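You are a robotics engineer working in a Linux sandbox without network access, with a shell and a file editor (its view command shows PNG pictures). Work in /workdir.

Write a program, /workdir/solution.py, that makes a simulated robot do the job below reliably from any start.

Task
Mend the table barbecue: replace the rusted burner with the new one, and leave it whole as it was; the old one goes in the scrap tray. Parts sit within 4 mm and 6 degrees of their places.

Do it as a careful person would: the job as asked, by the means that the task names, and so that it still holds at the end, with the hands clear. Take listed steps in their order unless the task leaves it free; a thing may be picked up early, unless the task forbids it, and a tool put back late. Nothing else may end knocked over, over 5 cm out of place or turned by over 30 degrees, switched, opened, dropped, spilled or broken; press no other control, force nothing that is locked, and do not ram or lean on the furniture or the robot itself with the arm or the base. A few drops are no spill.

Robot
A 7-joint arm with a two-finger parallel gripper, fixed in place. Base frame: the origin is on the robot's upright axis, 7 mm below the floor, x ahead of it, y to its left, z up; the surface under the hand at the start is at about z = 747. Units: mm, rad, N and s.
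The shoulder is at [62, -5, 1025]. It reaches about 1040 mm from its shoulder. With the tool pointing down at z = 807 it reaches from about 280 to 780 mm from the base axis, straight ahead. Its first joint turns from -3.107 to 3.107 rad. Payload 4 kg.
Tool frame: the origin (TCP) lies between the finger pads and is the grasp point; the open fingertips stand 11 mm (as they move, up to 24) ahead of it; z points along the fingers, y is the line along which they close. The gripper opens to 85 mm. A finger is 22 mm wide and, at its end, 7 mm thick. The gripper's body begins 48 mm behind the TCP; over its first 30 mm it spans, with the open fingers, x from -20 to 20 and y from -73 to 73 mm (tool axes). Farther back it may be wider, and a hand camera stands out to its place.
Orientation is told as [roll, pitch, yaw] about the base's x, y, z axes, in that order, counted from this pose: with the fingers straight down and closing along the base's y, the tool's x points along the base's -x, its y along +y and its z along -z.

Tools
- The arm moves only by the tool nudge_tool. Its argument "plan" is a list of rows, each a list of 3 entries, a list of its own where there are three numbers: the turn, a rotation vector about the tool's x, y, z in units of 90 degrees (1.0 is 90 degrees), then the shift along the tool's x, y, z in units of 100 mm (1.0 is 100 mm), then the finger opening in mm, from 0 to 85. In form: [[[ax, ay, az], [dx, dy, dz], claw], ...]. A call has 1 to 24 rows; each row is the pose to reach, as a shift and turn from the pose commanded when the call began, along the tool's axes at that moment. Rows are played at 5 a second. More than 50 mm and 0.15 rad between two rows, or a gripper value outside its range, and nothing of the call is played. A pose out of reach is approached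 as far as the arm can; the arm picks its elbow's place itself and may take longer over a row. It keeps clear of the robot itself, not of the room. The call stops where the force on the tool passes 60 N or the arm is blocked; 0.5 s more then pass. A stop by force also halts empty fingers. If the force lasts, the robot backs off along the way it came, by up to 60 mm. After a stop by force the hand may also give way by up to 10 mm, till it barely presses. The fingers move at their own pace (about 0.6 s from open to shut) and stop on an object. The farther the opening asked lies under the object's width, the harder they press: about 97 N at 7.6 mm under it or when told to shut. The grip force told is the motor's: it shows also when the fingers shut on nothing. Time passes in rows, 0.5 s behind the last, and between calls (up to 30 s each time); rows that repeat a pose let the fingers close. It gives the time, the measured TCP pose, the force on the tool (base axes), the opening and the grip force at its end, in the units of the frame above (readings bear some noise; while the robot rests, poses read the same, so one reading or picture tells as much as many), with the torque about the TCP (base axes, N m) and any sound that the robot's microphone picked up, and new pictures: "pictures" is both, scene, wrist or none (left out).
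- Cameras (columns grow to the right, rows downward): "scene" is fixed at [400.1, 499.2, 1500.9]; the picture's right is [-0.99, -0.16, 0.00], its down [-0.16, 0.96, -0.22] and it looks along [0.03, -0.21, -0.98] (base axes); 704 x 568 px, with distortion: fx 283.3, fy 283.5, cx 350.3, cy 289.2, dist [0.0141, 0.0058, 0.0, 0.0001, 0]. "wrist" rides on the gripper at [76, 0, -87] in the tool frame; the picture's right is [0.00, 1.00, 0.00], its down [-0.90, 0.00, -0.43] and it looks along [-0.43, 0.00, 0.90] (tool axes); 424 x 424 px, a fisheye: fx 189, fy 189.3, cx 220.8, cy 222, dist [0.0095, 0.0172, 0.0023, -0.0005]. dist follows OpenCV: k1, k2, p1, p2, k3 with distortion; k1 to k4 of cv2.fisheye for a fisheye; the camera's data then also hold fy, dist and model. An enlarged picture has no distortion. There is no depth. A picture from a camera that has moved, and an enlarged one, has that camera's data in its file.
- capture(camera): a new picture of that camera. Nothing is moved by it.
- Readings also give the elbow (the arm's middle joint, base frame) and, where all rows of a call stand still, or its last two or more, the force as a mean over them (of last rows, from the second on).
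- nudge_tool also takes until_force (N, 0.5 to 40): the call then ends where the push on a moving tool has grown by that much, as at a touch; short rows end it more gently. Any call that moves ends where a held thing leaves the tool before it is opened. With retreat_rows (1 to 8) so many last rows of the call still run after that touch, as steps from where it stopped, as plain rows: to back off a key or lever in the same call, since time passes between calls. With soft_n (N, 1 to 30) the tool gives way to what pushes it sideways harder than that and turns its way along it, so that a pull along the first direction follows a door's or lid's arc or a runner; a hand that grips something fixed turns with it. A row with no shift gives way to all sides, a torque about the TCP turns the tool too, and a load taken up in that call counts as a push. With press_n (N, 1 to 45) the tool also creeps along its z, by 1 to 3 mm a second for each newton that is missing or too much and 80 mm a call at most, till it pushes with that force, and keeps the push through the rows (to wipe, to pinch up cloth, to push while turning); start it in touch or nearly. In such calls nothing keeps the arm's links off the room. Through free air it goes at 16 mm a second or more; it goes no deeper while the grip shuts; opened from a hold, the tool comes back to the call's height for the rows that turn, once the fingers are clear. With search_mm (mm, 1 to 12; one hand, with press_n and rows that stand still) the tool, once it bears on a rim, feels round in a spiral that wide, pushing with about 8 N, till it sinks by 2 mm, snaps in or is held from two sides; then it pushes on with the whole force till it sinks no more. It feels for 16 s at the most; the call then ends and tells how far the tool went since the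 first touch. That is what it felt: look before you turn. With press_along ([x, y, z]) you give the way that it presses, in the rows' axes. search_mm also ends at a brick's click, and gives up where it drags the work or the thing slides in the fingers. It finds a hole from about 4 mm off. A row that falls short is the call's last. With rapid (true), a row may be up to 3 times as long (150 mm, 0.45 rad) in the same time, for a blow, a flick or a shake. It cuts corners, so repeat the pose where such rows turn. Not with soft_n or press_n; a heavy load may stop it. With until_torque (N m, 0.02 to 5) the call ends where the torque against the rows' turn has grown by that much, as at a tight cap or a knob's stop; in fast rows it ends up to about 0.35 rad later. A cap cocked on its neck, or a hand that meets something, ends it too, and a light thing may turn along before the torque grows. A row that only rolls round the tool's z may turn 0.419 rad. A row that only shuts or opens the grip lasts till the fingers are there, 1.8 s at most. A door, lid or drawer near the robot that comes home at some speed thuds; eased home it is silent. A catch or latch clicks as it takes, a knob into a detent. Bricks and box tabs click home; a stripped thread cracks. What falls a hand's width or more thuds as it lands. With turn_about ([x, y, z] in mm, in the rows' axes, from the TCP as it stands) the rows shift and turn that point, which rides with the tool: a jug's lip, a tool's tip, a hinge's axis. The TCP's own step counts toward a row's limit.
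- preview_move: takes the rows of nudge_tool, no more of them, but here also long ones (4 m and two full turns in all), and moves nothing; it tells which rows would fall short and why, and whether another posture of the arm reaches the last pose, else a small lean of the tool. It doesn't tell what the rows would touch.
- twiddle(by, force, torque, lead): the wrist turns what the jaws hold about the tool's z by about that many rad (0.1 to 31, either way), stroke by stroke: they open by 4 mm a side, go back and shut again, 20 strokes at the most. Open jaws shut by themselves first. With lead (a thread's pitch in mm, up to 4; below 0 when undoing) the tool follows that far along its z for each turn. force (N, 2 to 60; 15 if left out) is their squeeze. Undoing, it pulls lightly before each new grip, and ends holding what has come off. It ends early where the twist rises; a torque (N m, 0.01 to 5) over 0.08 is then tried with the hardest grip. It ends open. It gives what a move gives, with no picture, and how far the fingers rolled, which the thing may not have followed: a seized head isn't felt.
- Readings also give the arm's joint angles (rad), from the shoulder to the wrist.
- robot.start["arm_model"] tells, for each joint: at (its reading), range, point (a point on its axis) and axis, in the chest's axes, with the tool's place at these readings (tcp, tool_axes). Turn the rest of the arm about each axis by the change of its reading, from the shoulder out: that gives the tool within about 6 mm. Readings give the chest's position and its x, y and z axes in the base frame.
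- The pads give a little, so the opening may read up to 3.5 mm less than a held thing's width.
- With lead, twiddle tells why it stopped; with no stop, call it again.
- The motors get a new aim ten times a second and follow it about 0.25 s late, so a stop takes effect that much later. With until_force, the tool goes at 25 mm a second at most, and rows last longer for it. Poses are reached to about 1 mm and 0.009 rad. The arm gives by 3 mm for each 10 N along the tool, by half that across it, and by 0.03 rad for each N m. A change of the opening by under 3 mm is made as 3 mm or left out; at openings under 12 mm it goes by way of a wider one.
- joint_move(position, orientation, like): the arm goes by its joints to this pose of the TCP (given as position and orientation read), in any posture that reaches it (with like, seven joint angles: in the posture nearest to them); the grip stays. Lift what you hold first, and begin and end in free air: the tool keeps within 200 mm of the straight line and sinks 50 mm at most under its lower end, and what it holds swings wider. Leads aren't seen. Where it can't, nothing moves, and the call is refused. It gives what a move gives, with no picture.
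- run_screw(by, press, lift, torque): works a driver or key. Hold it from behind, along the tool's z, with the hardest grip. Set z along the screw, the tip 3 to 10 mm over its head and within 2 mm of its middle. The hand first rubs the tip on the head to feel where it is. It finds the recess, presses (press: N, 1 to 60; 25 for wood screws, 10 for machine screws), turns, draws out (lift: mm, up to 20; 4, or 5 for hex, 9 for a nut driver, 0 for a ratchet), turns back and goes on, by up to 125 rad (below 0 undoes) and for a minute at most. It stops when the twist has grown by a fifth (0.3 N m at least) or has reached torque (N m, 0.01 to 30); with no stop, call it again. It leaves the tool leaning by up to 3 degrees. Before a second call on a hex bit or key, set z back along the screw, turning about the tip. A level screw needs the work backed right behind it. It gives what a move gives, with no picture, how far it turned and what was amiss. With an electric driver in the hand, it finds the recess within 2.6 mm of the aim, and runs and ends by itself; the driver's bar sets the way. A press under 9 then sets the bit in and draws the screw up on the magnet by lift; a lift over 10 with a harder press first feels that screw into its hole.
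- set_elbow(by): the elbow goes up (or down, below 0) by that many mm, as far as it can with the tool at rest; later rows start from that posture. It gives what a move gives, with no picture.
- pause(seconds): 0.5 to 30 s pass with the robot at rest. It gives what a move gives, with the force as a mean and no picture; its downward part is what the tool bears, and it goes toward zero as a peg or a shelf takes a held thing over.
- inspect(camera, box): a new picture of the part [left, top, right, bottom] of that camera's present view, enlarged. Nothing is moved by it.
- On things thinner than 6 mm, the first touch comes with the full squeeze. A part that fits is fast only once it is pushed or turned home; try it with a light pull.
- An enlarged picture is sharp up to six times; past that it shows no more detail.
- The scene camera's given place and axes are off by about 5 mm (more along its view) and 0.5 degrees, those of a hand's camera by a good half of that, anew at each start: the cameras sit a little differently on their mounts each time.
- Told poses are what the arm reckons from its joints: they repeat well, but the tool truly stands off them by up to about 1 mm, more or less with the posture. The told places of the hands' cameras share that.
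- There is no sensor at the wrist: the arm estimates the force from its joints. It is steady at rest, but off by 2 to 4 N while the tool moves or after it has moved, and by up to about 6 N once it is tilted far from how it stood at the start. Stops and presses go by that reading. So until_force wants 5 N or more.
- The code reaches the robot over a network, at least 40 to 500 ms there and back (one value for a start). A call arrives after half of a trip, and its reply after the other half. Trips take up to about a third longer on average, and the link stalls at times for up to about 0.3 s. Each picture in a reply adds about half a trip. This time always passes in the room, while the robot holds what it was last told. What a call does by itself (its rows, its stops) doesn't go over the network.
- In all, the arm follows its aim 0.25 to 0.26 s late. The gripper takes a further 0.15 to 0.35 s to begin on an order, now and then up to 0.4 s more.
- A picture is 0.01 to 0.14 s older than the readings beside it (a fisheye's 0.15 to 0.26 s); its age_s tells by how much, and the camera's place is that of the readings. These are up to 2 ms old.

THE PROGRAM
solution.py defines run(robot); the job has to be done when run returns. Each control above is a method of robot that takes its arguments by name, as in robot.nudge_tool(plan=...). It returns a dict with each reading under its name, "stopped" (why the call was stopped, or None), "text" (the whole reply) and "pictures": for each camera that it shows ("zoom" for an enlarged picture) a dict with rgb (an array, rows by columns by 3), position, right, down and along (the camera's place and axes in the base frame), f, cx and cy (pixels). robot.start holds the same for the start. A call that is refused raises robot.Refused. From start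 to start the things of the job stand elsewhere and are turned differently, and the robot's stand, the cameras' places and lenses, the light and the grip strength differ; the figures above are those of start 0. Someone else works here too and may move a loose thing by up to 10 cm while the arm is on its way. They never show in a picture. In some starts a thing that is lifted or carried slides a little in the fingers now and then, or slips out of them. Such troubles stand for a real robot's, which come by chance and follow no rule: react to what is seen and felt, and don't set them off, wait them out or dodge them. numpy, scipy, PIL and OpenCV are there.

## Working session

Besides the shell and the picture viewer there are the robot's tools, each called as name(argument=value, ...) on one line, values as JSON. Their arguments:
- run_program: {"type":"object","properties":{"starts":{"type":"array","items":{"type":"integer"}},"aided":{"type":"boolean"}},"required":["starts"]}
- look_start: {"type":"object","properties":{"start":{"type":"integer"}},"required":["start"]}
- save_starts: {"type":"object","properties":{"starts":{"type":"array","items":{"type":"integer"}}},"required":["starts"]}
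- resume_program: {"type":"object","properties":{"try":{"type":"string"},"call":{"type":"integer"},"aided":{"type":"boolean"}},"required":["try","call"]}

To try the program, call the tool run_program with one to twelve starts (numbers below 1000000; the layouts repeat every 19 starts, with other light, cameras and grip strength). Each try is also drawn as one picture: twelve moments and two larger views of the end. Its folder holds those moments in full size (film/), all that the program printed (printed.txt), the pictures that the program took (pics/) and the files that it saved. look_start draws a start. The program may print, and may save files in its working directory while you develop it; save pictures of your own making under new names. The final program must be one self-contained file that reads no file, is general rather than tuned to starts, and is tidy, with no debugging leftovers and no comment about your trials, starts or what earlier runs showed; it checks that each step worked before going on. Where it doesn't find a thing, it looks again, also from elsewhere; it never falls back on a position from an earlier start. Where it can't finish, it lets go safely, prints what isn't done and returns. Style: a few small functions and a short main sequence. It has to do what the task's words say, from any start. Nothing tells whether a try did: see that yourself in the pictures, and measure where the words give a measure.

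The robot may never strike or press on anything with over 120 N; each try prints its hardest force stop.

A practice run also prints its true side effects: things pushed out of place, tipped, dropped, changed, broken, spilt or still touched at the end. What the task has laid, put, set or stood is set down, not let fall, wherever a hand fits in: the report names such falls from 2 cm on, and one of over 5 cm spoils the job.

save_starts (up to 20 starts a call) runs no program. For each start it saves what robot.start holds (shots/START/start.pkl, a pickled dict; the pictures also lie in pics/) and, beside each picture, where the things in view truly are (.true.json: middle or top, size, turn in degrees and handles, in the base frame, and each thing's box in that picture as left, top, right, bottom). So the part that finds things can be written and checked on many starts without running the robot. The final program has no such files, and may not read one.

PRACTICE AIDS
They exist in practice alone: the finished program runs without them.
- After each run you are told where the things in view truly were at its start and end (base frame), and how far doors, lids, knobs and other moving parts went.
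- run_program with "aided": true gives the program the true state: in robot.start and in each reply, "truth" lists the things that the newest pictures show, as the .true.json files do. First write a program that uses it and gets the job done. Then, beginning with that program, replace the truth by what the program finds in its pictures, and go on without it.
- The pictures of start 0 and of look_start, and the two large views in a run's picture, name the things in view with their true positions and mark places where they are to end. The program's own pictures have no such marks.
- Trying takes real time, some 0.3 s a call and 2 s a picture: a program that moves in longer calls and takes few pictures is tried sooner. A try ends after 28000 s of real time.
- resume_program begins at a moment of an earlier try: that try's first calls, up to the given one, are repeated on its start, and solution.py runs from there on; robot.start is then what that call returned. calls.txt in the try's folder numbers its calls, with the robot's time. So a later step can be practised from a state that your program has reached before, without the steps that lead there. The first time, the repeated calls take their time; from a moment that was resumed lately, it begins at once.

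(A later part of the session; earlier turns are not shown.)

run_program(starts=[1,3,9,4,6,8,11,12], aided=true)

```text
start 1: the program ran to its end; ended at 252 s after 195 calls; force stops 0; side effects: none; picture: runs/020_start1/film.png
truly, at the start (base frame, mm): burner middle [206.0, 633.0, 805.0], turned -46.0 degrees; burner middle [477.0, 389.0, 754.0], turned -49.0 degrees; flame tent middle [212.0, 639.0, 838.0], turned -46.0 degrees; flame tent middle [338.0, 511.0, 838.0], turned -46.0 degrees; wire grate middle [212.0, 639.0, 858.0], turned -46.0 degrees; wire grate middle [338.0, 511.0, 858.0], turned -46.0 degrees; scrap top [554.0, 273.0, 748.0], turned -41.0 degrees; second barbecue dial middle [225.0, 400.0, 806.0], turned to 0.0 degrees (shut 0.0, open 90.0); scrap tray middle [554.0, 273.0, 763.0], turned -41.0 degrees; table barbecue middle [271.0, 570.0, 809.0], turned -46.0 degrees; first barbecue dial middle [99.0, 528.0, 806.0], turned to 0.0 degrees (shut 0.0, open 90.0)
truly, at the end (base frame, mm): burner middle [338.0, 509.0, 805.0], turned -46.0 degrees; flame tent middle [212.0, 638.0, 838.0], turned -46.0 degrees; flame tent middle [340.0, 511.0, 845.0], turned -45.0 degrees; wire grate middle [212.0, 638.0, 858.0], turned -46.0 degrees; wire grate middle [338.0, 511.0, 863.0], turned -46.0 degrees; burner pin middle [317.0, 378.0, 786.0], turned 136.0 degrees; rusted burner middle [555.0, 273.0, 758.0], turned -41.0 degrees; scrap top [554.0, 273.0, 748.0], turned -41.0 degrees; table barbecue middle [271.0, 570.0, 809.0], turned -46.0 degrees; first barbecue dial middle [99.0, 528.0, 806.0], turned to 0.0 degrees (shut 0.0, open 90.0); scrap tray middle [554.0, 273.0, 763.0], turned -41.0 degrees; leaflet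 middle [746.0, 555.0, 887.0], turned -44.0 degrees
truly, parts that move: second barbecue dial turns from 0 (shut) to 90 (open) degrees: 0 at the start, 0 to 0 on the way, 0 at the end; first barbecue dial turns from 0 (shut) to 90 (open) degrees: 0 at the start, 0 to 0 on the way, 0 at the end
pin wiggles 1
parked 21
still 90
probes 1 wiggles 2
STOP 198.6 stopped in row 1: the held thing left the tool; the commanded pose is 
SLIP tent_in [-178.   -4.   43.] (array([-134.,    3.,   14.]), 0, -81)
SLIP tent_in [-182.  -10.   70.] (array([-141.,   -6.,   14.]), 0, -75)
SLID tent2 [-3. -2.  0.] 1
END burner[ 91  -1 -69]0 tent[ 91   2 -29]1 grate[ 90   0 -11]3 pin[ 170 -107  -88]90 burner[ 412  -10 -116]0 barbecue[  1  -6 -65]0 tray[ 411  -11 -111]0

start 3: the program ran to its end; ended at 254 s after 189 calls; force stops 0; side effects: none; picture: runs/020_start3/film.png
truly, at the start (base frame, mm): burner middle [496.0, 405.0, 754.0], turned 129.0 degrees; flame tent middle [241.0, 642.0, 839.0], turned -49.0 degrees; flame tent middle [361.0, 506.0, 839.0], turned -49.0 degrees; wire grate middle [241.0, 642.0, 859.0], turned -49.0 degrees; wire grate middle [361.0, 506.0, 859.0], turned -49.0 degrees; scrap top [562.0, 267.0, 748.0], turned -39.0 degrees; second barbecue dial middle [241.0, 400.0, 806.0], turned to 0.0 degrees (shut 0.0, open 90.0); table barbecue middle [296.0, 570.0, 809.0], turned -49.0 degrees; first barbecue dial middle [121.0, 536.0, 806.0], turned to 0.0 degrees (shut 0.0, open 90.0)
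truly, at the end (base frame, mm): burner middle [235.0, 636.0, 805.0], turned -49.0 degrees; burner middle [357.0, 503.0, 805.0], turned -48.0 degrees; flame tent middle [241.0, 641.0, 839.0], turned -49.0 degrees; flame tent middle [363.0, 507.0, 843.0], turned -48.0 degrees; wire grate middle [241.0, 641.0, 859.0], turned -49.0 degrees; wire grate middle [362.0, 507.0, 866.0], turned -49.0 degrees; burner pin middle [429.0, 567.0, 814.0], turned -49.0 degrees; rusted burner middle [562.0, 266.0, 758.0], turned -39.0 degrees; scrap top [562.0, 267.0, 748.0], turned -39.0 degrees; second barbecue dial middle [240.0, 400.0, 806.0], turned to 0.0 degrees (shut 0.0, open 90.0); table barbecue middle [296.0, 569.0, 809.0], turned -49.0 degrees; first barbecue dial middle [121.0, 536.0, 806.0], turned to 0.0 degrees (shut 0.0, open 90.0); scrap tray middle [562.0, 267.0, 762.0], turned -39.0 degrees; leaflet middle [760.0, 524.0, 879.0], turned -42.0 degrees
truly, parts that move: second barbecue dial turns from 0 (shut) to 90 (open) degrees: 0 at the start, 0 to 0 on the way, 0 at the end; first barbecue dial turns from 0 (shut) to 90 (open) degrees: 0 at the start, 0 to 0 on the way, 0 at the end
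pin wiggles 1
parked 25
still 23
probes 5 wiggles 1
MOVED tent2 [-79.  14.  15.] 0
SLID tent2 [-6. -6.  0.] 0
END burner[ 89  -5 -69]0 tent[ 90   2 -31]2 grate[90  2 -9]3 pin[ 89  91 -60]90 burner[ 399   -7 -115]0 barbecue[  0  -7 -65]0 tray[ 398   -6 -111]0

start 9: the program ran to its end; ended at 215 s after 166 calls; force stops 0; side effects: tg pin on the floor; picture: runs/020_start9/film.png
truly, at the start (base frame, mm): burner middle [677.0, -140.0, 807.0], turned -131.0 degrees; burner middle [408.0, -357.0, 753.0], turned -125.0 degrees; flame tent middle [684.0, -146.0, 842.0], turned -131.0 degrees; flame tent middle [559.0, -288.0, 842.0], turned -131.0 degrees; wire grate middle [684.0, -146.0, 862.0], turned -131.0 degrees; wire grate middle [559.0, -288.0, 862.0], turned -131.0 degrees; scrap top [349.0, -481.0, 747.0], turned -129.0 degrees; second barbecue dial middle [434.0, -179.0, 808.0], turned to 0.0 degrees (shut 0.0, open 90.0); scrap tray middle [349.0, -481.0, 762.0], turned -129.0 degrees; table barbecue middle [617.0, -213.0, 811.0], turned -131.0 degrees
truly, at the end (base frame, mm): burner middle [677.0, -140.0, 807.0], turned -131.0 degrees; burner middle [551.0, -282.0, 807.0], turned -131.0 degrees; flame tent middle [684.0, -146.0, 842.0], turned -131.0 degrees; flame tent middle [560.0, -289.0, 842.0], turned -131.0 degrees; wire grate middle [684.0, -146.0, 862.0], turned -131.0 degrees; wire grate middle [559.0, -288.0, 862.0], turned -131.0 degrees; rusted burner middle [348.0, -480.0, 757.0], turned -129.0 degrees; scrap top [349.0, -481.0, 747.0], turned -129.0 degrees; second barbecue dial middle [434.0, -179.0, 808.0], turned to 0.0 degrees (shut 0.0, open 90.0); table barbecue middle [617.0, -213.0, 811.0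], turned -131.0 degrees; scrap tray middle [349.0, -481.0, 762.0], turned -129.0 degrees; leaflet middle [671.0, -634.0, 875.0], turned -125.0 degrees
truly, parts that move: second barbecue dial turns from 0 (shut) to 90 (open) degrees: 0 at the start, 0 to 0 on the way, 0 at the end; first barbecue dial turns from 0 (shut) to 90 (open) degrees: 0 at the start, 0 to 0 on the way, 0 at the end
pin wiggles 1
parked 90
drag 54 62 3 7
SLID tent2 [-3.  2.  0.] 6
END burner[ 90 -10 -68]0 tent[ 90   1 -35]0 grate[ 90   0 -16]0 burner[ 359  -31 -115]0 barbecue[  0  -6 -64]0 tray[ 359  -30 -111]0

start 4: the program ran to its end; ended at 198 s after 149 calls; force stops 0; side effects: none; picture: runs/020_start4/film.png
truly, at the start (base frame, mm): burner middle [550.0, 337.0, 755.0], turned 136.0 degrees; flame tent middle [281.0, 566.0, 835.0], turned -45.0 degrees; flame tent middle [401.0, 445.0, 835.0], turned -45.0 degrees; wire grate middle [281.0, 566.0, 854.0], turned -45.0 degrees; wire grate middle [401.0, 445.0, 854.0], turned -45.0 degrees; scrap top [622.0, 216.0, 750.0], turned -26.0 degrees; second barbecue dial middle [295.0, 339.0, 805.0], turned to 0.0 degrees (shut 0.0, open 90.0)
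truly, at the end (base frame, mm): burner middle [396.0, 439.0, 804.0], turned -45.0 degrees; flame tent middle [281.0, 566.0, 835.0], turned -45.0 degrees; flame tent middle [402.0, 445.0, 835.0], turned -45.0 degrees; wire grate middle [281.0, 566.0, 854.0], turned -45.0 degrees; wire grate middle [402.0, 446.0, 854.0], turned -45.0 degrees; burner pin middle [325.0, 241.0, 753.0], turned -30.0 degrees; rusted burner middle [622.0, 216.0, 759.0], turned -26.0 degrees; scrap top [622.0, 216.0, 750.0], turned -26.0 degrees; second barbecue dial middle [295.0, 339.0, 805.0], turned to 0.0 degrees (shut 0.0, open 90.0); table barbecue middle [337.0, 501.0, 808.0], turned -45.0 degrees; first barbecue dial middle [174.0, 459.0, 805.0], turned to 0.0 degrees (shut 0.0, open 90.0); scrap tray middle [622.0, 216.0, 764.0], turned -26.0 degrees; leaflet middle [779.0, 514.0, 882.0], turned -45.0 degrees
truly, parts that move: second barbecue dial turns from 0 (shut) to 90 (open) degrees: 0 at the start, 0 to 0 on the way, 0 at the end; first barbecue dial turns from 0 (shut) to 90 (open) degrees: 0 at the start, 0 to 0 on the way, 0 at the end
pin wiggles 1
parked 90
END burner[ 90  -8 -68]0 tent[ 90   1 -36]0 grate[ 90   1 -16]0 burner[ 425   -5 -116]0 barbecue[  0  -6 -64]0 tray[ 425   -5 -110]0

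start 6: the program ran to its end; ended at 223 s after 169 calls; force stops 0; side effects: none; picture: runs/020_start6/film.png
truly, at the start (base frame, mm): burner middle [532.0, 46.0, 749.0], turned 85.0 degrees; flame tent middle [450.0, 391.0, 836.0], turned -91.0 degrees; flame tent middle [446.0, 205.0, 836.0], turned -91.0 degrees; wire grate middle [450.0, 391.0, 857.0], turned -91.0 degrees; wire grate middle [446.0, 205.0, 857.0], turned -91.0 degrees; scrap top [491.0, -94.0, 743.0], turned -96.0 degrees; second barbecue dial middle [282.0, 209.0, 803.0], turned to 0.0 degrees (shut 0.0, open 90.0); table barbecue middle [442.0, 298.0, 806.0], turned -91.0 degrees; first barbecue dial middle [286.0, 395.0, 803.0], turned to 0.0 degrees (shut 0.0, open 90.0)
truly, at the end (base frame, mm): burner middle [441.0, 391.0, 802.0], turned -91.0 degrees; burner middle [437.0, 206.0, 802.0], turned -91.0 degrees; flame tent middle [450.0, 391.0, 836.0], turned -91.0 degrees; flame tent middle [448.0, 206.0, 840.0], turned -91.0 degrees; wire grate middle [450.0, 391.0, 857.0], turned -91.0 degrees; wire grate middle [447.0, 206.0, 864.0], turned -91.0 degrees; burner pin middle [223.0, 98.0, 747.0], turned -76.0 degrees; rusted burner middle [492.0, -94.0, 753.0], turned -96.0 degrees; scrap top [491.0, -94.0, 743.0], turned -96.0 degrees; second barbecue dial middle [282.0, 209.0, 803.0], turned to 0.0 degrees (shut 0.0, open 90.0); table barbecue middle [441.0, 298.0, 806.0], turned -91.0 degrees; first barbecue dial middle [286.0, 395.0, 803.0], turned to 0.0 degrees (shut 0.0, open 90.0); scrap tray middle [491.0, -94.0, 757.0], turned -96.0 degrees
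truly, parts that move: second barbecue dial turns from 0 (shut) to 90 (open) degrees: 0 at the start, 0 to 0 on the way, 0 at the end; first barbecue dial turns from 0 (shut) to 90 (open) degrees: 0 at the start, 0 to 0 on the way, 0 at the end
pin wiggles 1
parked 90
drag 62 67 0 7
END burner[ 89  -9 -69]0 tent[ 89   2 -32]2 grate[89  1 -9]3 pin[ 198 -214 -122]90 burner[ 378   50 -116]0 barbecue[  0  -7 -65]0 tray[ 378   49 -112]0

start 8: the program ran to its end; ended at 295 s after 204 calls; force stops 0; side effects: none; picture: runs/020_start8/film.png
truly, at the start (base frame, mm): burner middle [449.0, 281.0, 755.0], turned 139.0 degrees; flame tent middle [267.0, 568.0, 839.0], turned -49.0 degrees; flame tent middle [384.0, 433.0, 839.0], turned -49.0 degrees; wire grate middle [267.0, 568.0, 859.0], turned -49.0 degrees; wire grate middle [384.0, 433.0, 859.0], turned -49.0 degrees; scrap top [572.0, 198.0, 750.0], turned -58.0 degrees; second barbecue dial middle [265.0, 330.0, 807.0], turned to 0.0 degrees (shut 0.0, open 90.0); table barbecue middle [321.0, 497.0, 810.0], turned -49.0 degrees; first barbecue dial middle [148.0, 465.0, 807.0], turned to 0.0 degrees (shut 0.0, open 90.0); scrap tray middle [572.0, 198.0, 765.0], turned -58.0 degrees
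truly, at the end (base frame, mm): burner middle [261.0, 563.0, 806.0], turned -49.0 degrees; burner middle [394.0, 442.0, 806.0], turned -50.0 degrees; flame tent middle [267.0, 568.0, 839.0], turned -49.0 degrees; flame tent middle [383.0, 432.0, 839.0], turned -48.0 degrees; wire grate middle [267.0, 568.0, 859.0], turned -49.0 degrees; wire grate middle [385.0, 433.0, 859.0], turned -49.0 degrees; burner pin middle [468.0, 499.0, 815.0], turned -49.0 degrees; rusted burner middle [572.0, 198.0, 760.0], turned -58.0 degrees; scrap top [572.0, 198.0, 750.0], turned -58.0 degrees; second barbecue dial middle [265.0, 330.0, 807.0], turned to 0.0 degrees (shut 0.0, open 90.0); table barbecue middle [321.0, 497.0, 810.0], turned -49.0 degrees; first barbecue dial middle [148.0, 465.0, 807.0], turned to 0.0 degrees (shut 0.0, open 90.0); scrap tray middle [572.0, 198.0, 765.0], turned -58.0 degrees; leaflet middle [739.0, 504.0, 875.0], turned -59.0 degrees
truly, parts that move: second barbecue dial turns from 0 (shut) to 90 (open) degrees: 0 at the start, 0 to 0 on the way, 0 at the end; first barbecue dial turns from 0 (shut) to 90 (open) degrees: 0 at the start, 0 to 0 on the way, 0 at the end
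SLID tent [ 2. -1.  0.] 0
pin wiggles 1
parked 25
drag 65 71 0 7
still 24
probes 5 wiggles 3
END burner[ 89  13 -69]0 tent[ 90  -1 -36]0 grate[ 90   1 -16]0 pin[ 95 107 -60]90 burner[ 392  -12 -115]0 barbecue[  0  -6 -65]0 tray[ 392  -12 -110]0

start 11: the program ran to its end; ended at 190 s after 147 calls; force stops 0; side effects: none; picture: runs/020_start11/film.png
truly, at the start (base frame, mm): burner middle [287.0, 541.0, 800.0], turned -51.0 degrees; burner middle [575.0, 317.0, 751.0], turned -64.0 degrees; flame tent middle [293.0, 546.0, 831.0], turned -51.0 degrees; flame tent middle [401.0, 414.0, 831.0], turned -51.0 degrees; wire grate middle [293.0, 546.0, 850.0], turned -51.0 degrees; wire grate middle [401.0, 414.0, 850.0], turned -51.0 degrees; scrap top [626.0, 188.0, 746.0], turned -55.0 degrees; second barbecue dial middle [285.0, 319.0, 801.0], turned to 0.0 degrees (shut 0.0, open 90.0); scrap tray middle [626.0, 188.0, 761.0], turned -55.0 degrees; table barbecue middle [343.0, 476.0, 804.0], turned -51.0 degrees
truly, at the end (base frame, mm): burner middle [394.0, 409.0, 800.0], turned -51.0 degrees; flame tent middle [293.0, 546.0, 831.0], turned -51.0 degrees; flame tent middle [401.0, 414.0, 831.0], turned -50.0 degrees; wire grate middle [293.0, 546.0, 850.0], turned -51.0 degrees; wire grate middle [402.0, 415.0, 850.0], turned -51.0 degrees; rusted burner middle [626.0, 188.0, 755.0], turned -55.0 degrees; scrap top [626.0, 188.0, 746.0], turned -55.0 degrees; second barbecue dial middle [285.0, 319.0, 801.0], turned to 0.0 degrees (shut 0.0, open 90.0); table barbecue middle [343.0, 476.0, 804.0], turned -51.0 degrees; first barbecue dial middle [177.0, 450.0, 801.0], turned to 0.0 degrees (shut 0.0, open 90.0); scrap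 tray middle [626.0, 188.0, 761.0], turned -55.0 degrees
truly, parts that move: second barbecue dial turns from 0 (shut) to 90 (open) degrees: 0 at the start, 0 to 0 on the way, 0 at the end; first barbecue dial turns from 0 (shut) to 90 (open) degrees: 0 at the start, 0 to 0 on the way, 0 at the end
pin wiggles 1
parked 174
END burner[ 89  -9 -68]0 tent[ 90   0 -36]0 grate[ 90   2 -16]0 burner[ 424   34 -116]0 barbecue[  1  -6 -64]0 tray[ 424   34 -109]0

start 12: the program ran to its end; ended at 220 s after 167 calls; force stops 0; side effects: none; picture: runs/020_start12/film.png
truly, at the start (base frame, mm): burner middle [445.0, 365.0, 800.0], turned -86.0 degrees; burner middle [553.0, 44.0, 750.0], turned 80.0 degrees; flame tent middle [454.0, 366.0, 833.0], turned -86.0 degrees; flame tent middle [467.0, 190.0, 833.0], turned -86.0 degrees; wire grate middle [454.0, 366.0, 852.0], turned -86.0 degrees; wire grate middle [467.0, 190.0, 852.0], turned -86.0 degrees; scrap top [490.0, -92.0, 744.0], turned -77.0 degrees; scrap tray middle [490.0, -92.0, 758.0], turned -77.0 degrees
truly, at the end (base frame, mm): burner middle [503.0, 192.0, 828.0], turned -86.0 degrees; flame tent middle [453.0, 366.0, 833.0], turned -86.0 degrees; flame tent middle [464.0, 190.0, 847.0], turned -86.0 degrees; wire grate middle [453.0, 366.0, 852.0], turned -86.0 degrees; wire grate middle [468.0, 191.0, 866.0], turned -86.0 degrees; burner pin middle [277.0, 81.0, 748.0], turned -64.0 degrees; rusted burner middle [490.0, -92.0, 754.0], turned -77.0 degrees; scrap top [490.0, -92.0, 744.0], turned -77.0 degrees; second barbecue dial middle [312.0, 178.0, 801.0], turned to 0.0 degrees (shut 0.0, open 90.0); table barbecue middle [454.0, 277.0, 804.0], turned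 -86.0 degrees; scrap tray middle [490.0, -92.0, 758.0], turned -77.0 degrees; first barbecue dial middle [299.0, 354.0, 801.0], turned to 0.0 degrees (shut 0.0, open 90.0); leaflet middle [804.0, 44.0, 880.0], turned -82.0 degrees
truly, parts that move: second barbecue dial turns from 0 (shut) to 90 (open) degrees: 0 at the start, 0 to 0 on the way, 0 at the end; first barbecue dial turns from 0 (shut) to 90 (open) degrees: 0 at the start, 0 to 0 on the way, 0 at the end
pin wiggles 1
parked 90
drag 61 81 0 7
END burner[ 91  37 -40]23 tent[ 90  -3 -21]7 grate[89  1 -1]6 burner[ 378    3 -116]0 barbecue[  1  -7 -65]0 tray[ 378    3 -111]0
```

```bash
cd /workdir; ls; ls dev runs | head -80; cat dev/aided2.py
```

```text
__pycache__
dev
pics
runs
shots
solution.py
start0
dev:
aided.py
aided2.py
head.py
lib0.py
lib1.py
m1.py
m2.py
meas.py
mont.py
q10.json
rec.py
vis.py

runs:
002_start10
003_start10
004_start10
005_start10
006_start10
007_start10
008_start10
009_start10
010_start10
011_start10
012_start10
013_start10
014_start0
014_start2
015_start2
016_start2
017_start2
018_start0
018_start2
019_start0
019_start1
019_start3
019_start5
019_start7
019_start9
020_start1
020_start11
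020_start12
020_start3
020_start4
020_start6
020_start8
020_start9
import numpy as np, cv2
from scipy.spatial.transform import Rotation as Rot
DOWN=np.diag([-1.,1,-1]); UP=np.array([0,0,1.]); AXIS=np.array([60.,0,0])
def turn(v): return Rot.from_rotvec(v).as_matrix()
def wrap(a): return (a+np.pi)%(2*np.pi)-np.pi
def bearing(p): return np.arctan2(p[1],p[0]-60)
def tips(w): return np.sqrt(57.15**2-(w/2-6)**2)-33
def hand(heading,lean=(0,0,0)): return turn(lean)@turn([0,0,heading+np.pi])@DOWN
LOG=open('log.txt','w')
def say(*a,both=False):
    print(*a,file=LOG,flush=True)
    if both: print(*a)
class Slip(Exception): pass
class Arm:
    def __init__(s,robot):
        s.robot=robot; s.read(robot.start); s.p=s.at.copy(); s.R=s.axes.copy(); s.claw=85.
        s.lean=np.zeros(3); h=np.arctan2(s.R[1,0],s.R[0,0]); j=robot.start['joint angles'][6]+bearing(s.p); s.heading=j+wrap(h-j)
    def read(s,r):
        s.last=r; s.at=np.array(r['position'],float); s.axes=Rot.from_euler('xyz',r['orientation']).as_matrix()@DOWN
    def move(s,p=None,heading=None,lean=None,claw=None,step=40,**kw):
        p=s.p.copy() if p is None else np.array(p,float)
        if heading is None: heading=s.heading
        elif abs(wrap(heading-s.heading))>.5: heading=bearing(p)+wrap(heading-bearing(p))
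        else: heading=s.heading+wrap(heading-s.heading)
        lean=s.lean if lean is None else np.array(lean,float)
        if claw is not None: s.claw=float(claw)
        a=np.r_[s.p,s.heading,s.lean]; b=np.r_[p,heading,lean]
        n=int(max(np.linalg.norm((b-a)[:3])/step,np.linalg.norm((b-a)[3:])/.12))+1
        way=np.linspace(a,b,n+1)
        for i in range(0,n,24):
            part=way[i+1:i+25]
            rows=[[list(Rot.from_matrix(s.R.T@hand(w[3],w[4:])).as_rotvec()/(np.pi/2)),list(s.R.T@(w[:3]-s.p)/100),s.claw] for w in part]
            s.read(s.robot.nudge_tool(plan=rows,pictures='none',**kw))
            w=part[-1]
            if s.last['stopped']:
                d=(b-a)[:3]; k=np.clip((s.at-a[:3])@d/(d@d+1e-9),0,1); w=a+k*(b-a)
            s.p,s.heading,s.lean=w[:3].copy(),w[3],w[4:].copy(); s.R=hand(w[3],w[4:])
            if np.linalg.norm(s.last['contact_force'])<4.5:
                s.p+=.4*(s.at-s.p); s.R=s.R@turn(.3*Rot.from_matrix(s.R.T@s.axes).as_rotvec())
            if s.last['stopped']:
                if 'changed by as much' not in s.last['stopped']: say('STOP',s.last['t'],s.last['stopped'][:70],both=True)
                if 'left the tool' in s.last['stopped'] and s.claw<20: raise Slip()
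                return False
        return True
    def wiggle(s,force,along,n,about):
        rows=[[[0,0,x/(np.pi/2)],[0,0,0],s.claw] for x in ([.2,-.2]*n+[0,0])]
        s.read(s.robot.nudge_tool(plan=rows,pictures='none',press_n=force,press_along=[0,0,along],turn_about=list(about)))
        s.p[2]=s.at[2]
        if s.last['stopped']: say('wiggle',s.last['stopped'][:90],both=True)
    def grip(s,w):
        s.move(claw=w); return s.last['opening']

import pickle
def project(c,P):
    d=np.asarray(P,float)-c['position']; x,y,z=d@c['right'],d@c['down'],d@c['along']
    r=np.hypot(x,y)+1e-9; t=np.arctan2(r,z); k=c['dist']; td=t*(1+k[0]*t**2+k[1]*t**4)
    return np.array([c['cx']+c['f']*x/r*td,c['cy']+c['f']*y/r*td])
def run(robot):
    REC=[]
    try: job(robot,REC)
    finally: pickle.dump(REC,open('rec.pkl','wb'))
def job(robot,REC):
    a=Arm(robot)
    T=robot.start['truth']; g=[np.array(t['centre']) for t in T if t['name']=='wire grate']; G=[t for t in T if t['name']=='wire grate'][0]
    s=G['size'][1]/261; c=(g[0]+g[1])/2; d=g[1]-g[0]; yaw=np.arctan2(d[1],d[0]); yaw=np.radians(G['yaw'])+wrap(2*(yaw-np.radians(G['yaw'])))/4
    TB=c+[0,0,15.6*s]; RB=turn([0,0,yaw]); h=yaw+np.pi/2
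    B=lambda x,y,z,dz=0:TB+RB@[x,y,z]*s+[0,0,dz]
    loc=lambda p:(RB.T@(np.array(p)-TB)/s)
    cam={}
    def shot(tag,P=None,half=45):
        if P is None: r=robot.capture(camera='wrist'); c=r['pictures']['wrist']; cam.update(c)
        else:
            u,v=np.clip(project(cam,P),half,424-half); r=robot.inspect(camera='wrist',box=[int(u-half),int(v-half),int(u+half),int(v+half)]); c=r['pictures']['zoom']
        REC.append(dict(tag=tag,truth=r.get('truth'),at=a.at,axes=a.axes,opening=a.last['opening'],TB=TB,yaw=yaw,s=s,cam={k:c[k] for k in c if k!='rgb'},png=cv2.imencode('.png',c['rgb'])[1]))
        return r['truth']
    def near(name,p,tag):
        ts=[t for t in shot(tag) if t['name']==name]
        return min(ts,key=lambda t:np.linalg.norm(t['centre']-p)) if ts else None
    def log(tag,name=None):
        l=a.last; x=''; t=None
        if name:
            t=near(name,a.at,tag)
            if t: x=f"inhand {(a.axes.T@(t['centre']-a.at)).round(0)} tilt {t['tilt']} yaw {round(np.degrees(wrap(np.radians(t['yaw'])-yaw)))} B {loc(t['centre']).round(0)}"
        say(tag,l['t'],loc(a.at).round(0),'F',(RB.T@l['contact_force']).round(0),'M',(RB.T@l['moment']).round(1),'o',l['opening'],'S' if l['stopped'] else '',x)
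        return t
    def take(p,hd,w,tag,name,lean=(0,0,0)):
        z=hand(hd,lean)[:,2]
        a.move(p-z*35,hd,lean,claw=w); a.move(p,step=8,until_force=10); log('at '+tag); a.grip(0); log('took '+tag,name)
    def put(p,w,tag,name,gap=18,back=0):
        z=a.R[:,2]
        a.move(p-z*gap,step=15,until_force=12); t=log('over '+tag,name)
        if t and name!='burner pin':
            off=t['centre']-a.at-back*a.axes[:,0]; off[2]=0
            if 2.5<np.linalg.norm(off)<30: say('SLID',tag,off.round(0),t['tilt'],both=True); p=p-off; a.move(p-z*gap)
        a.move(p+z*.5,step=4,until_force=7); log('put '+tag); a.grip(w); a.move(a.p-z*45,step=15); log('left '+tag,name)
    def carry(p,z,hd=None,lean=None):
        if a.p[2]<z: a.move([*a.p[:2],z],step=20)
        a.move([*p[:2],z],hd,lean,step=30)
    def view(P,hd,lean,dist):
        R=hand(hd,lean); p=P-R@[-.25,0,.97]*dist-R@[76,0,-87]
        while np.linalg.norm(p-R[:,2]*310-[60,0,1025])>705: p[:2]+=(AXIS-p)[:2]*.01
        a.move(p,hd,lean)
    zg=tips(29)-8; zt=tips(56*s)-8; zb=24-8
    carry(B(0,0,0),max(a.p[2],TB[2]+170),h)
    view(B(0,0,0),h,[0,0,0],270); shot('overview')
    for i,(dh,ln,x) in enumerate([(0,(.4,0,0),20),(1.3,(.1,.4,0),20),(-1.3,(.1,-.4,0),20)]):
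        view(B(x,0,0),h+dh,RB@ln,225); shot('cal%d'%i); say('cal',loc(a.at).round(0),(a.at-a.p).round(1),a.last['joint angles'])
    carry(B(280,0,0),B(0,0,110)[2],h,[0,0,0]); shot('side')
    def fetch(name,guess,w,dz,tag,high,back=0,h=h):
        for k in range(3):
            carry(guess-back*hand(h)[:,0],B(0,0,high)[2],h if k==0 else None,[0,0,0]); t=log('see '+tag,name)
            ts=[t for t in REC[-1]['truth'] if t['name']==name and np.linalg.norm(loc(t['centre'])-[-90,0,-16 if 'grate' in name else -35])>7]
            t=min(ts,key=lambda t:np.linalg.norm(t['centre']-guess)); c=np.array(t['centre'])
            if np.linalg.norm((c-guess)[:2])<15: break
            say('MOVED',tag,loc(c).round(0),t['tilt'],both=True); guess=c
        th=np.radians(t['yaw']+90); th=h+wrap(2*(th-h))/2
        take(c+UP*dz-back*hand(th)[:,0],th,w,tag,name)
        if a.last['opening']<5: raise Slip()
    def retry(f,name):
        for k in range(3):
            try: return f(k)
            except Slip:
                robot.pause(seconds=1); t=log('slipped',name); a.grip(40); a.move(a.p+UP*20); say('SLIP',f.__name__,loc(a.at).round(0),t and (loc(t['centre']).round(0),t['tilt'],round(np.degrees(wrap(np.radians(t['yaw'])-yaw)))),both=True)
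    def grate_off(k): fetch('wire grate',B(90,0,-16),40*s,zg+4.2*s,'grate',55); carry(B(-88,0,0),B(0,0,50)[2],h); put(B(-88,0,1.6,zg),40*s,'grate','wire grate')
    def tent_off(k): fetch('flame tent',B(90,0,-35),70*s,zt-11*s,'tent',55,58*s); carry(B(-200,0,0),B(0,0,45)[2],h-np.pi/2); put(B(-200,0,4.1,zt),70*s,'tent','flame tent',back=58*s)
    hp=h; tip=np.array([4,0,32+18*s]); pp=B(90,96,-84); opts=[]
    for sy in(-1,):
        out=RB@[1,sy,0]/2**.5; lean=np.cross(UP,out)*np.radians(7); hd=h; R=hand(hd,lean)
        p=B(173.3,127.9*sy,-13.9)-R@tip; opts.append((abs(np.linalg.norm(p-R[:,2]*310-[60,0,1025])-480),p,hd,lean,out))
    _,pk,hd,lean,out=min(opts,key=lambda o:o[0])
    def pin_off(k):
        if k: return
        carry(B(90,92,0),B(0,0,65)[2],hp); a.move(B(90,30,10),claw=23); t=log('see pin','burner pin'); shot('see pin z',B(90,96,-55),35)
        a.move(B(90,92,10)); take(pp-hand(hp)@tip,hp,23,'pin','burner pin'); z0=a.at[2]
        for i in range(8):
            a.wiggle(12,-1,6,[4,0,0]); log('wiggle')
            if a.at[2]>z0+17: break
        say('pin wiggles',i+1,both=True)
        a.move(pp-hand(hp)@tip+UP*30,step=10); log('pulled','burner pin'); shot('pulled z',a.at+a.axes@[4,0,35],35); say(a.last['joint angles'])
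        carry(pk-out*3,B(0,0,80)[2],hd,lean); a.move(pk-out*2+UP*22); log('over pin','burner pin'); shot('over pin z',a.at+a.axes@[4,0,40],35); a.move(pk-out*2+UP*4,step=5); log('pin low'); a.move(pk+out*2+UP*4,step=2); log('pin out'); a.move(pk+out*2-UP*2.5,step=2); log('pin down'); a.move(a.at); log('relaxed'); pk[:]=a.at; a.grip(23); a.move(a.p-a.R[:,2]*45,step=15); t=log('left pin','burner pin'); say('parked',t['tilt'],both=True)
        if t['tilt']>40: return
        shot('left pin z',pk+a.axes@[4,0,28],30); say(a.last['joint angles']); return True
    def old_out(k):
        fetch('rusted burner',B(90,-8,-68),36,zb,'old',85)
        if k==0: a.move(B(90,12,-68.3,zb),step=4,until_force=20); log('slid'); a.move(B(90,12,-50,zb),step=6,until_force=10); a.move(B(90,1,-36,zb),step=6,until_force=10); log('free','rusted burner')
        elif loc(a.at)[0]<180: a.move(a.p+UP*15,step=6,until_force=10); a.move(B(90,1,-36,zb),h,step=6,until_force=10); log('free','rusted burner')
        carry(B(200,0,0),B(0,0,55)[2]); carry(B(330,0,0),B(0,0,55)[2])
        for k in range(2):
            t=near('scrap tray',a.at,'tray'); th=np.radians(t['yaw']+90); th=h+wrap(2*(th-h))/2; p=np.array([*t['centre'][:2],t['foot_top_z'][0]+4+9.5*s+zb]); say('tray',loc(t['centre']).round(0),t['yaw'])
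            carry(p,a.p[2],th)
        put(p,36,'old','rusted burner',45)
    def new_in(k):
        carry(B(280,0,0),B(0,0,70)[2],h)
        for k in range(7):
            ts=[t for t in shot('see new') if t['name']=='burner' and np.linalg.norm(loc(t['centre'])-[-90,-9,-69])>9]; t=ts[0]
            c=np.array(t['centre']); say('new',loc(c).round(0),t['yaw'],t['tilt']); th=np.radians(t['yaw']+90)
            if np.linalg.norm((c-a.p)[:2])>35 or abs(wrap(th-a.heading))>.1: carry(c,B(0,0,70)[2],th); continue
            gap=(loc(c)[0]-182.3)*s
            if gap>68.5 or gap<0: break
            ax=np.array([np.cos(th),np.sin(th),0]); c=c+ax*(40 if ax@RB[:,0]>0 else -80); gap2=(loc(c)[0]-182.3)*s
            ax*=np.sign(ax@RB[:,1]); phi=max(0,np.arctan2(65,92)-np.arcsin((gap2-2.5)/np.hypot(65,92))); lean=ax*phi; r=9.5*s; w=2*r+5; e=min(7,(r-(w/2+7)*np.sin(phi))/np.cos(phi))
            z=hand(th,lean)[:,2]; p=c-z*(tips(w)-e); say('drag',round(gap),round(gap2),round(np.degrees(phi)),round(e,1),both=True)
            a.move(p-z*170,th,lean,claw=w); a.move(p-z*35,step=20,until_force=12); log('over drag','burner'); a.move(p+z*3,step=4,until_force=6); log('at drag'); a.move(a.p-z*.7); a.grip(2*r-2.5); log('took drag','burner')
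            a.move(a.p+RB[:,0]*(73-gap),step=10,until_force=15); log('dragged','burner'); a.grip(w+2); a.move(a.p-z*40); a.move(a.p+UP*30); a.move([*a.p[:2],B(0,0,70)[2]],None,[0,0,0])
        else: return
        a.move(c+UP*(zb+60),th,claw=30,step=20,until_force=12); log('low new','burner')
        take(c+UP*(zb+.5),th,30,'new','burner'); say(a.last['joint angles'])
        if a.last['opening']<5: raise Slip()
        carry(a.p,B(0,0,55)[2]); carry(B(90,0,0),B(0,0,55)[2],h); t=log('above new','burner'); off=t['centre']-a.at; off[2]=0
        if np.linalg.norm(off)>30: off*=0
        a.move(B(90,0,-36,zb)-off,step=15,until_force=10); log('in')
        a.move(B(90,11,-50,zb)-off,step=6,until_force=10); a.move(B(90,11,-68.6,zb)-off,step=4,until_force=7); log('down','burner')
        a.move(B(90,-8.6,-68.4,zb)-off,step=4,until_force=12); log('on','burner'); a.grip(36); a.move(a.p+UP*45,step=15); log('left new','burner'); shot('left new z',B(90,96,-66),30)
    def pin_in(k):
        if k: return
        carry(pk-hand(hd,lean)[:,2]*45,B(0,0,85)[2]); a.move(pk-hand(hd,lean)[:,2]*45,hd,lean,claw=26); t=log('see pin2','burner pin'); say('still',t['tilt'],both=True); shot('see pin2 z',pk+a.axes@[4,0,28],30); take(pk,hd,26,'pin2','burner pin',lean)
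        a.move(a.p-a.R[:,2]*30,step=10); carry(pp-hand(hp)@tip,B(0,0,65)[2],hp,[0,0,0]); log('high','burner pin'); shot('high z',a.at+a.axes@[4,0,35],35); a.move(pp-hand(hp)@tip+UP*30,step=15); t=log('above','burner pin'); shot('above z',a.at+a.axes@[4,0,35],35)
        p=pp-hand(hp)@tip
        if t and np.linalg.norm(t['centre']-a.at)<50: p[:2]+=(pp-t['centre'])[:2]*.7
        for n,(dx,dy) in enumerate(((0,0),(0,1.5),(0,-1.5),(1.5,0),(-1.5,0))):
            q=p+RB@[dx,dy,0]; a.move(q+UP*21); a.move(q+UP*8,step=2,until_force=7); log('probe')
            if a.at[2]<q[2]+15: break
        for i in range(5):
            z0=a.at[2]; a.wiggle(18,1,6,[4,0,0]); log('wiggle')
            if a.at[2]>z0-.3: break
        say('probes',n+1,'wiggles',i+1,both=True)
        log('pinned','burner pin'); a.move(a.at); a.grip(23); a.move(a.p+UP*45,step=15); a.move(B(90,30,20)); log('left pin2','burner pin'); shot('left pin2 z',B(90,96,-55),35)
    def tent_in(k): fetch('flame tent',B(-142,0,15),70*s,zt-11*s,'tent2',75,58*s,h-np.pi/2); carry(B(90,-58,0),B(0,0,45)[2],h); put(B(90,-58,-46.3,zt),70*s,'tent2','flame tent',back=58*s)
    def grate_in(k): fetch('wire grate',B(-88,0,-3),40*s,zg+4.2*s,'grate2',60); carry(B(90,0,0),B(0,0,50)[2],h); put(B(90,0,-11.4,zg),40*s,'grate2','wire grate')
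    retry(grate_off,'wire grate'); retry(tent_off,'flame tent'); ok=retry(pin_off,'burner pin'); retry(old_out,'rusted burner'); retry(new_in,'burner')
    if ok: retry(pin_in,'burner pin')
    retry(tent_in,'flame tent'); retry(grate_in,'wire grate')
    a.move(B(160,-30,170))
    print('END',*[f"{t['name'].split()[-1]}{loc(t['centre']).round(0).astype(int)}{t['tilt']}" for t in shot('end') if 'size' in t and 'centre' in t and loc(t['centre'])[0]>-40 and t['name']!='leaflet'])
```

```bash
cd /workdir; cat dev/rec.py dev/vis.py dev/meas.py; ls runs/020_start1 runs/020_start1/pics | head -60
```

```text
import pickle,numpy as np,cv2,sys
from PIL import Image,ImageDraw
def load(run):
    R=pickle.load(open(f'/workdir/runs/{run}/rec.pkl','rb'))
    for r in R:
        if 'png' in r: r['cam']={k:(np.array(v,float) if isinstance(v,list) else v) for k,v in r['cam'].items()}; r['cam']['rgb']=cv2.imdecode(r['png'],1)
    return R
def mont(ims,labels,cols=5,k=.9,out='/workdir/pics/a.png'):
    ims=[Image.fromarray(np.uint8(np.clip(i,0,255))) for i in ims]; ims=[i.resize((int(i.width*k),int(i.height*k)),Image.LANCZOS).convert('RGB') for i in ims]
    w=max(i.width for i in ims);h=max(i.height for i in ims); W=Image.new('RGB',(w*cols,h*((len(ims)+cols-1)//cols)))
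    for j,(im,f) in enumerate(zip(ims,labels)):
        ImageDraw.Draw(im).text((2,2),str(f),fill=(255,255,0)); W.paste(im,(w*(j%cols),h*(j//cols)))
    W.save(out)
if __name__=='__main__':
    ims=[];L=[]
    for run in sys.argv[1].split(','):
        R=load(run)
        for i,r in enumerate(R):
            if 'png' in r and any(r['tag']==t or t==str(i) or (t[-1]=='*' and r['tag'].startswith(t[:-1])) for t in sys.argv[2].split(',')): ims.append(r['cam']['rgb']); L.append(f"{run} {i} {r['tag']}")
    mont(ims,L,int(sys.argv[3]) if len(sys.argv)>3 else 5,float(sys.argv[4]) if len(sys.argv)>4 else .9)
import json,glob,numpy as np,cv2
from PIL import Image
def load(f):
    f=f.replace('.png','')
    c=json.load(open(f+'.json')); c={k:(np.array(v,float) if isinstance(v,list) else v) for k,v in c.items()}
    c['rgb']=np.array(Image.open(f+'.png').convert('RGB')); c['name']=f
    return c
def project(c,P):
    d=np.asarray(P,float)-c['position']; x,y,z=d@c['right'],d@c['down'],d@c['along']
    if c.get('model')=='fisheye':
        r=np.hypot(x,y)+1e-9; t=np.arctan2(r,z); k=c['dist']; td=t*(1+k[0]*t**2+k[1]*t**4+k[2]*t**6+k[3]*t**8)
        x,y=x/r*td,y/r*td
    else:
        x,y=x/z,y/z
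        if 'dist' in c:
            k=c['dist']; r2=x*x+y*y; g=1+k[0]*r2+k[1]*r2**2; x,y=x*g,y*g
    return np.stack([c['cx']+c['f']*x,c['cy']+c.get('fy',c['f'])*y],-1)
def ray(c,u,v):
    d=c['right']*(u-c['cx'])/c['f']+c['down']*(v-c['cy'])/c['f']+c['along']; return d/np.linalg.norm(d)
def tri(obs):
    A=np.zeros((3,3));b=np.zeros(3)
    for c,u,v in obs:
        d=ray(c,u,v);M=np.eye(3)-np.outer(d,d);A+=M;b+=M@c['position']
    p=np.linalg.solve(A,b); return p.round(1),[np.round(project(c,p)-[u,v],1).tolist() for c,u,v in obs]
def at(c,u,v,z):
    d=ray(c,u,v); return (c['position']+d*(z-c['position'][2])/d[2]).round(1)
import sys; sys.path.insert(0,'dev')
from vis import *
from scipy.optimize import least_squares
from scipy.spatial.transform import Rotation as Rot
from scipy.ndimage import map_coordinates
def corr(c,e):
    M=np.stack([c['right'],c['down'],c['along']],1); N=M@Rot.from_rotvec(e[3:]*1e-3).as_matrix()
    return dict(c,position=c['position']+M@e[:3],right=N[:,0],down=N[:,1],along=N[:,2])
def chans(c):
    if 'ch' not in c:
        a=cv2.GaussianBlur(c['rgb'].astype(np.float32),(0,0),0.8)
        c['ch']={'red':(a[...,0]-a[...,1]),'lum':a.mean(2)}
    return c['ch']
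def frame(q): 
    c,s=np.cos(q['yaw']*1e-3),np.sin(q['yaw']*1e-3); return np.array([[c,-s,0],[s,c,0],[0,0,1]]),np.array([q['x'],q['y'],q['z']])
def fit(C,model,q,free,widths=(3,2,1.2,0.8),prior={}):
    names=[k for k in q if k in free]
    E=lambda q:np.array([q[f'e{i}'] for i in range(6)])
    def pts(q):
        R,t=frame(q);S=model(q)
        A=np.array([s[0] for s in S],float);B=np.array([s[1] for s in S],float)
        return A@R.T+t,B@R.T+t,np.array([s[2] for s in S],float)@R.T,S
    for w in widths:
        A,B,N,S=pts(q);obs=[]
        for c0 in C:
            c=corr(c0,E(q));ch=chans(c0);O=[]
            for i,s in enumerate(S):
                n=max(3,int(np.linalg.norm(A[i]-B[i])/3));t=(np.arange(n)+.5)/n
                P=A[i]+t[:,None]*(B[i]-A[i]);z=(P-c['position'])@c['along']
                uv=project(c,P);T=project(c,P+(B[i]-A[i])*1e-3)-uv;T/=np.linalg.norm(T,axis=1)[:,None];nn=np.stack([-T[:,1],T[:,0]],1)
                nn*=np.sign(((project(c,P+N[i]*.1)-uv)*nn).sum(1))[:,None]
                sc=c['f']/z; ok=(z>30)&(uv.min(1)>8)&(uv.max(1)<415)
                if len(s)>4: ok&=s[4](c,P)
                for j in np.where(ok)[0]:
                    r=np.arange(-int(w*sc[j])-3,int(w*sc[j])+4)
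                    g=uv[j]+r[:,None,None]*nn[j]+np.arange(-2,3)[None,:,None]*T[j]
                    pr=map_coordinates(ch[s[3]],[g[...,1],g[...,0]],order=1,mode='nearest').mean(1);d=np.gradient(pr)
                    k=np.argmax(d[1:-1])+1
                    if d[k]<3 or k in(1,len(d)-2):continue
                    o=r[k]+.5*(d[k-1]-d[k+1])/(d[k-1]-2*d[k]+d[k+1]-1e-9)
                    O.append([i,t[j],*(uv[j]+o*nn[j]),*nn[j],sc[j]])
            obs.append(np.array(O).reshape(-1,7))
        def res(x,per=False):
            qq=dict(q,**dict(zip(names,x)));A,B,_,_=pts(qq);out=[]
            for c0,O in zip(C,obs):
                i=O[:,0].astype(int);uv=project(corr(c0,E(qq)),A[i]+O[:,1:2]*(B[i]-A[i]))
                out.append(((uv-O[:,2:4])*O[:,4:6]).sum(1)/O[:,6])
            if per: return out
            return np.concatenate(out+[[(qq[k]-v)/sd*.2 for k,(v,sd) in prior.items()]])
        r=least_squares(res,[q[k] for k in names],loss='cauchy',f_scale=w/4,diff_step=None,max_nfev=15)
        q=dict(q,**dict(zip(names,r.x)))
    print('n',[len(o) for o in obs],'med',[round(float(np.median(abs(o))),2) if len(o) else None for o in res(r.x,True)])
    return q
def draw(C,model,q,out,cols=4,k=1.2):
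    R,t=frame(q);ims=[]
    for c0 in C:
        c=corr(c0,np.array([q[f'e{i}'] for i in range(6)]));im=cv2.resize(c['rgb'],None,fx=k,fy=k,interpolation=cv2.INTER_CUBIC)
        for s in model(q):
            P=np.linspace(s[0],s[1],30)@R.T+t;ok=(P-c['position'])@c['along']>20
            uv=(project(c,P[ok])+.5)*k-.5
            if len(uv)>1: cv2.polylines(im,[np.int32(np.clip(uv,-3000,3000)*16)],False,(0,255,0),1,cv2.LINE_AA,4)
        ims.append(im)
    while len(ims)%cols: ims.append(ims[0]*0)
    Image.fromarray(np.vstack([np.hstack(ims[i:i+cols]) for i in range(0,len(ims),cols)])).save(out)
runs/020_start1:
calls.txt
film
film.png
log.txt
pics
printed.txt
rec.pkl
solution.py

runs/020_start1/pics:
000_scene.json
000_scene.png
000_wrist.json
000_wrist.png
004_wrist.json
004_wrist.png
006_wrist.json
006_wrist.png
009_wrist.json
009_wrist.png
012_wrist.json
012_wrist.png
014_wrist.json
014_wrist.png
017_wrist.json
017_wrist.png
021_wrist.json
021_wrist.png
026_wrist.json
026_wrist.png
031_wrist.json
031_wrist.png
033_wrist.json
033_wrist.png
038_wrist.json
038_wrist.png
043_wrist.json
043_wrist.png
048_wrist.json
048_wrist.png
053_wrist.json
053_wrist.png
054_zoom.json
054_zoom.png
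060_wrist.json
060_wrist.png
064_wrist.json
064_wrist.png
065_zoom.json
065_zoom.png
070_wrist.json
070_wrist.png
071_zoom.json
071_zoom.png
079_wrist.json
079_wrist.png
080_zoom.json
080_zoom.png
084_wrist.json
```

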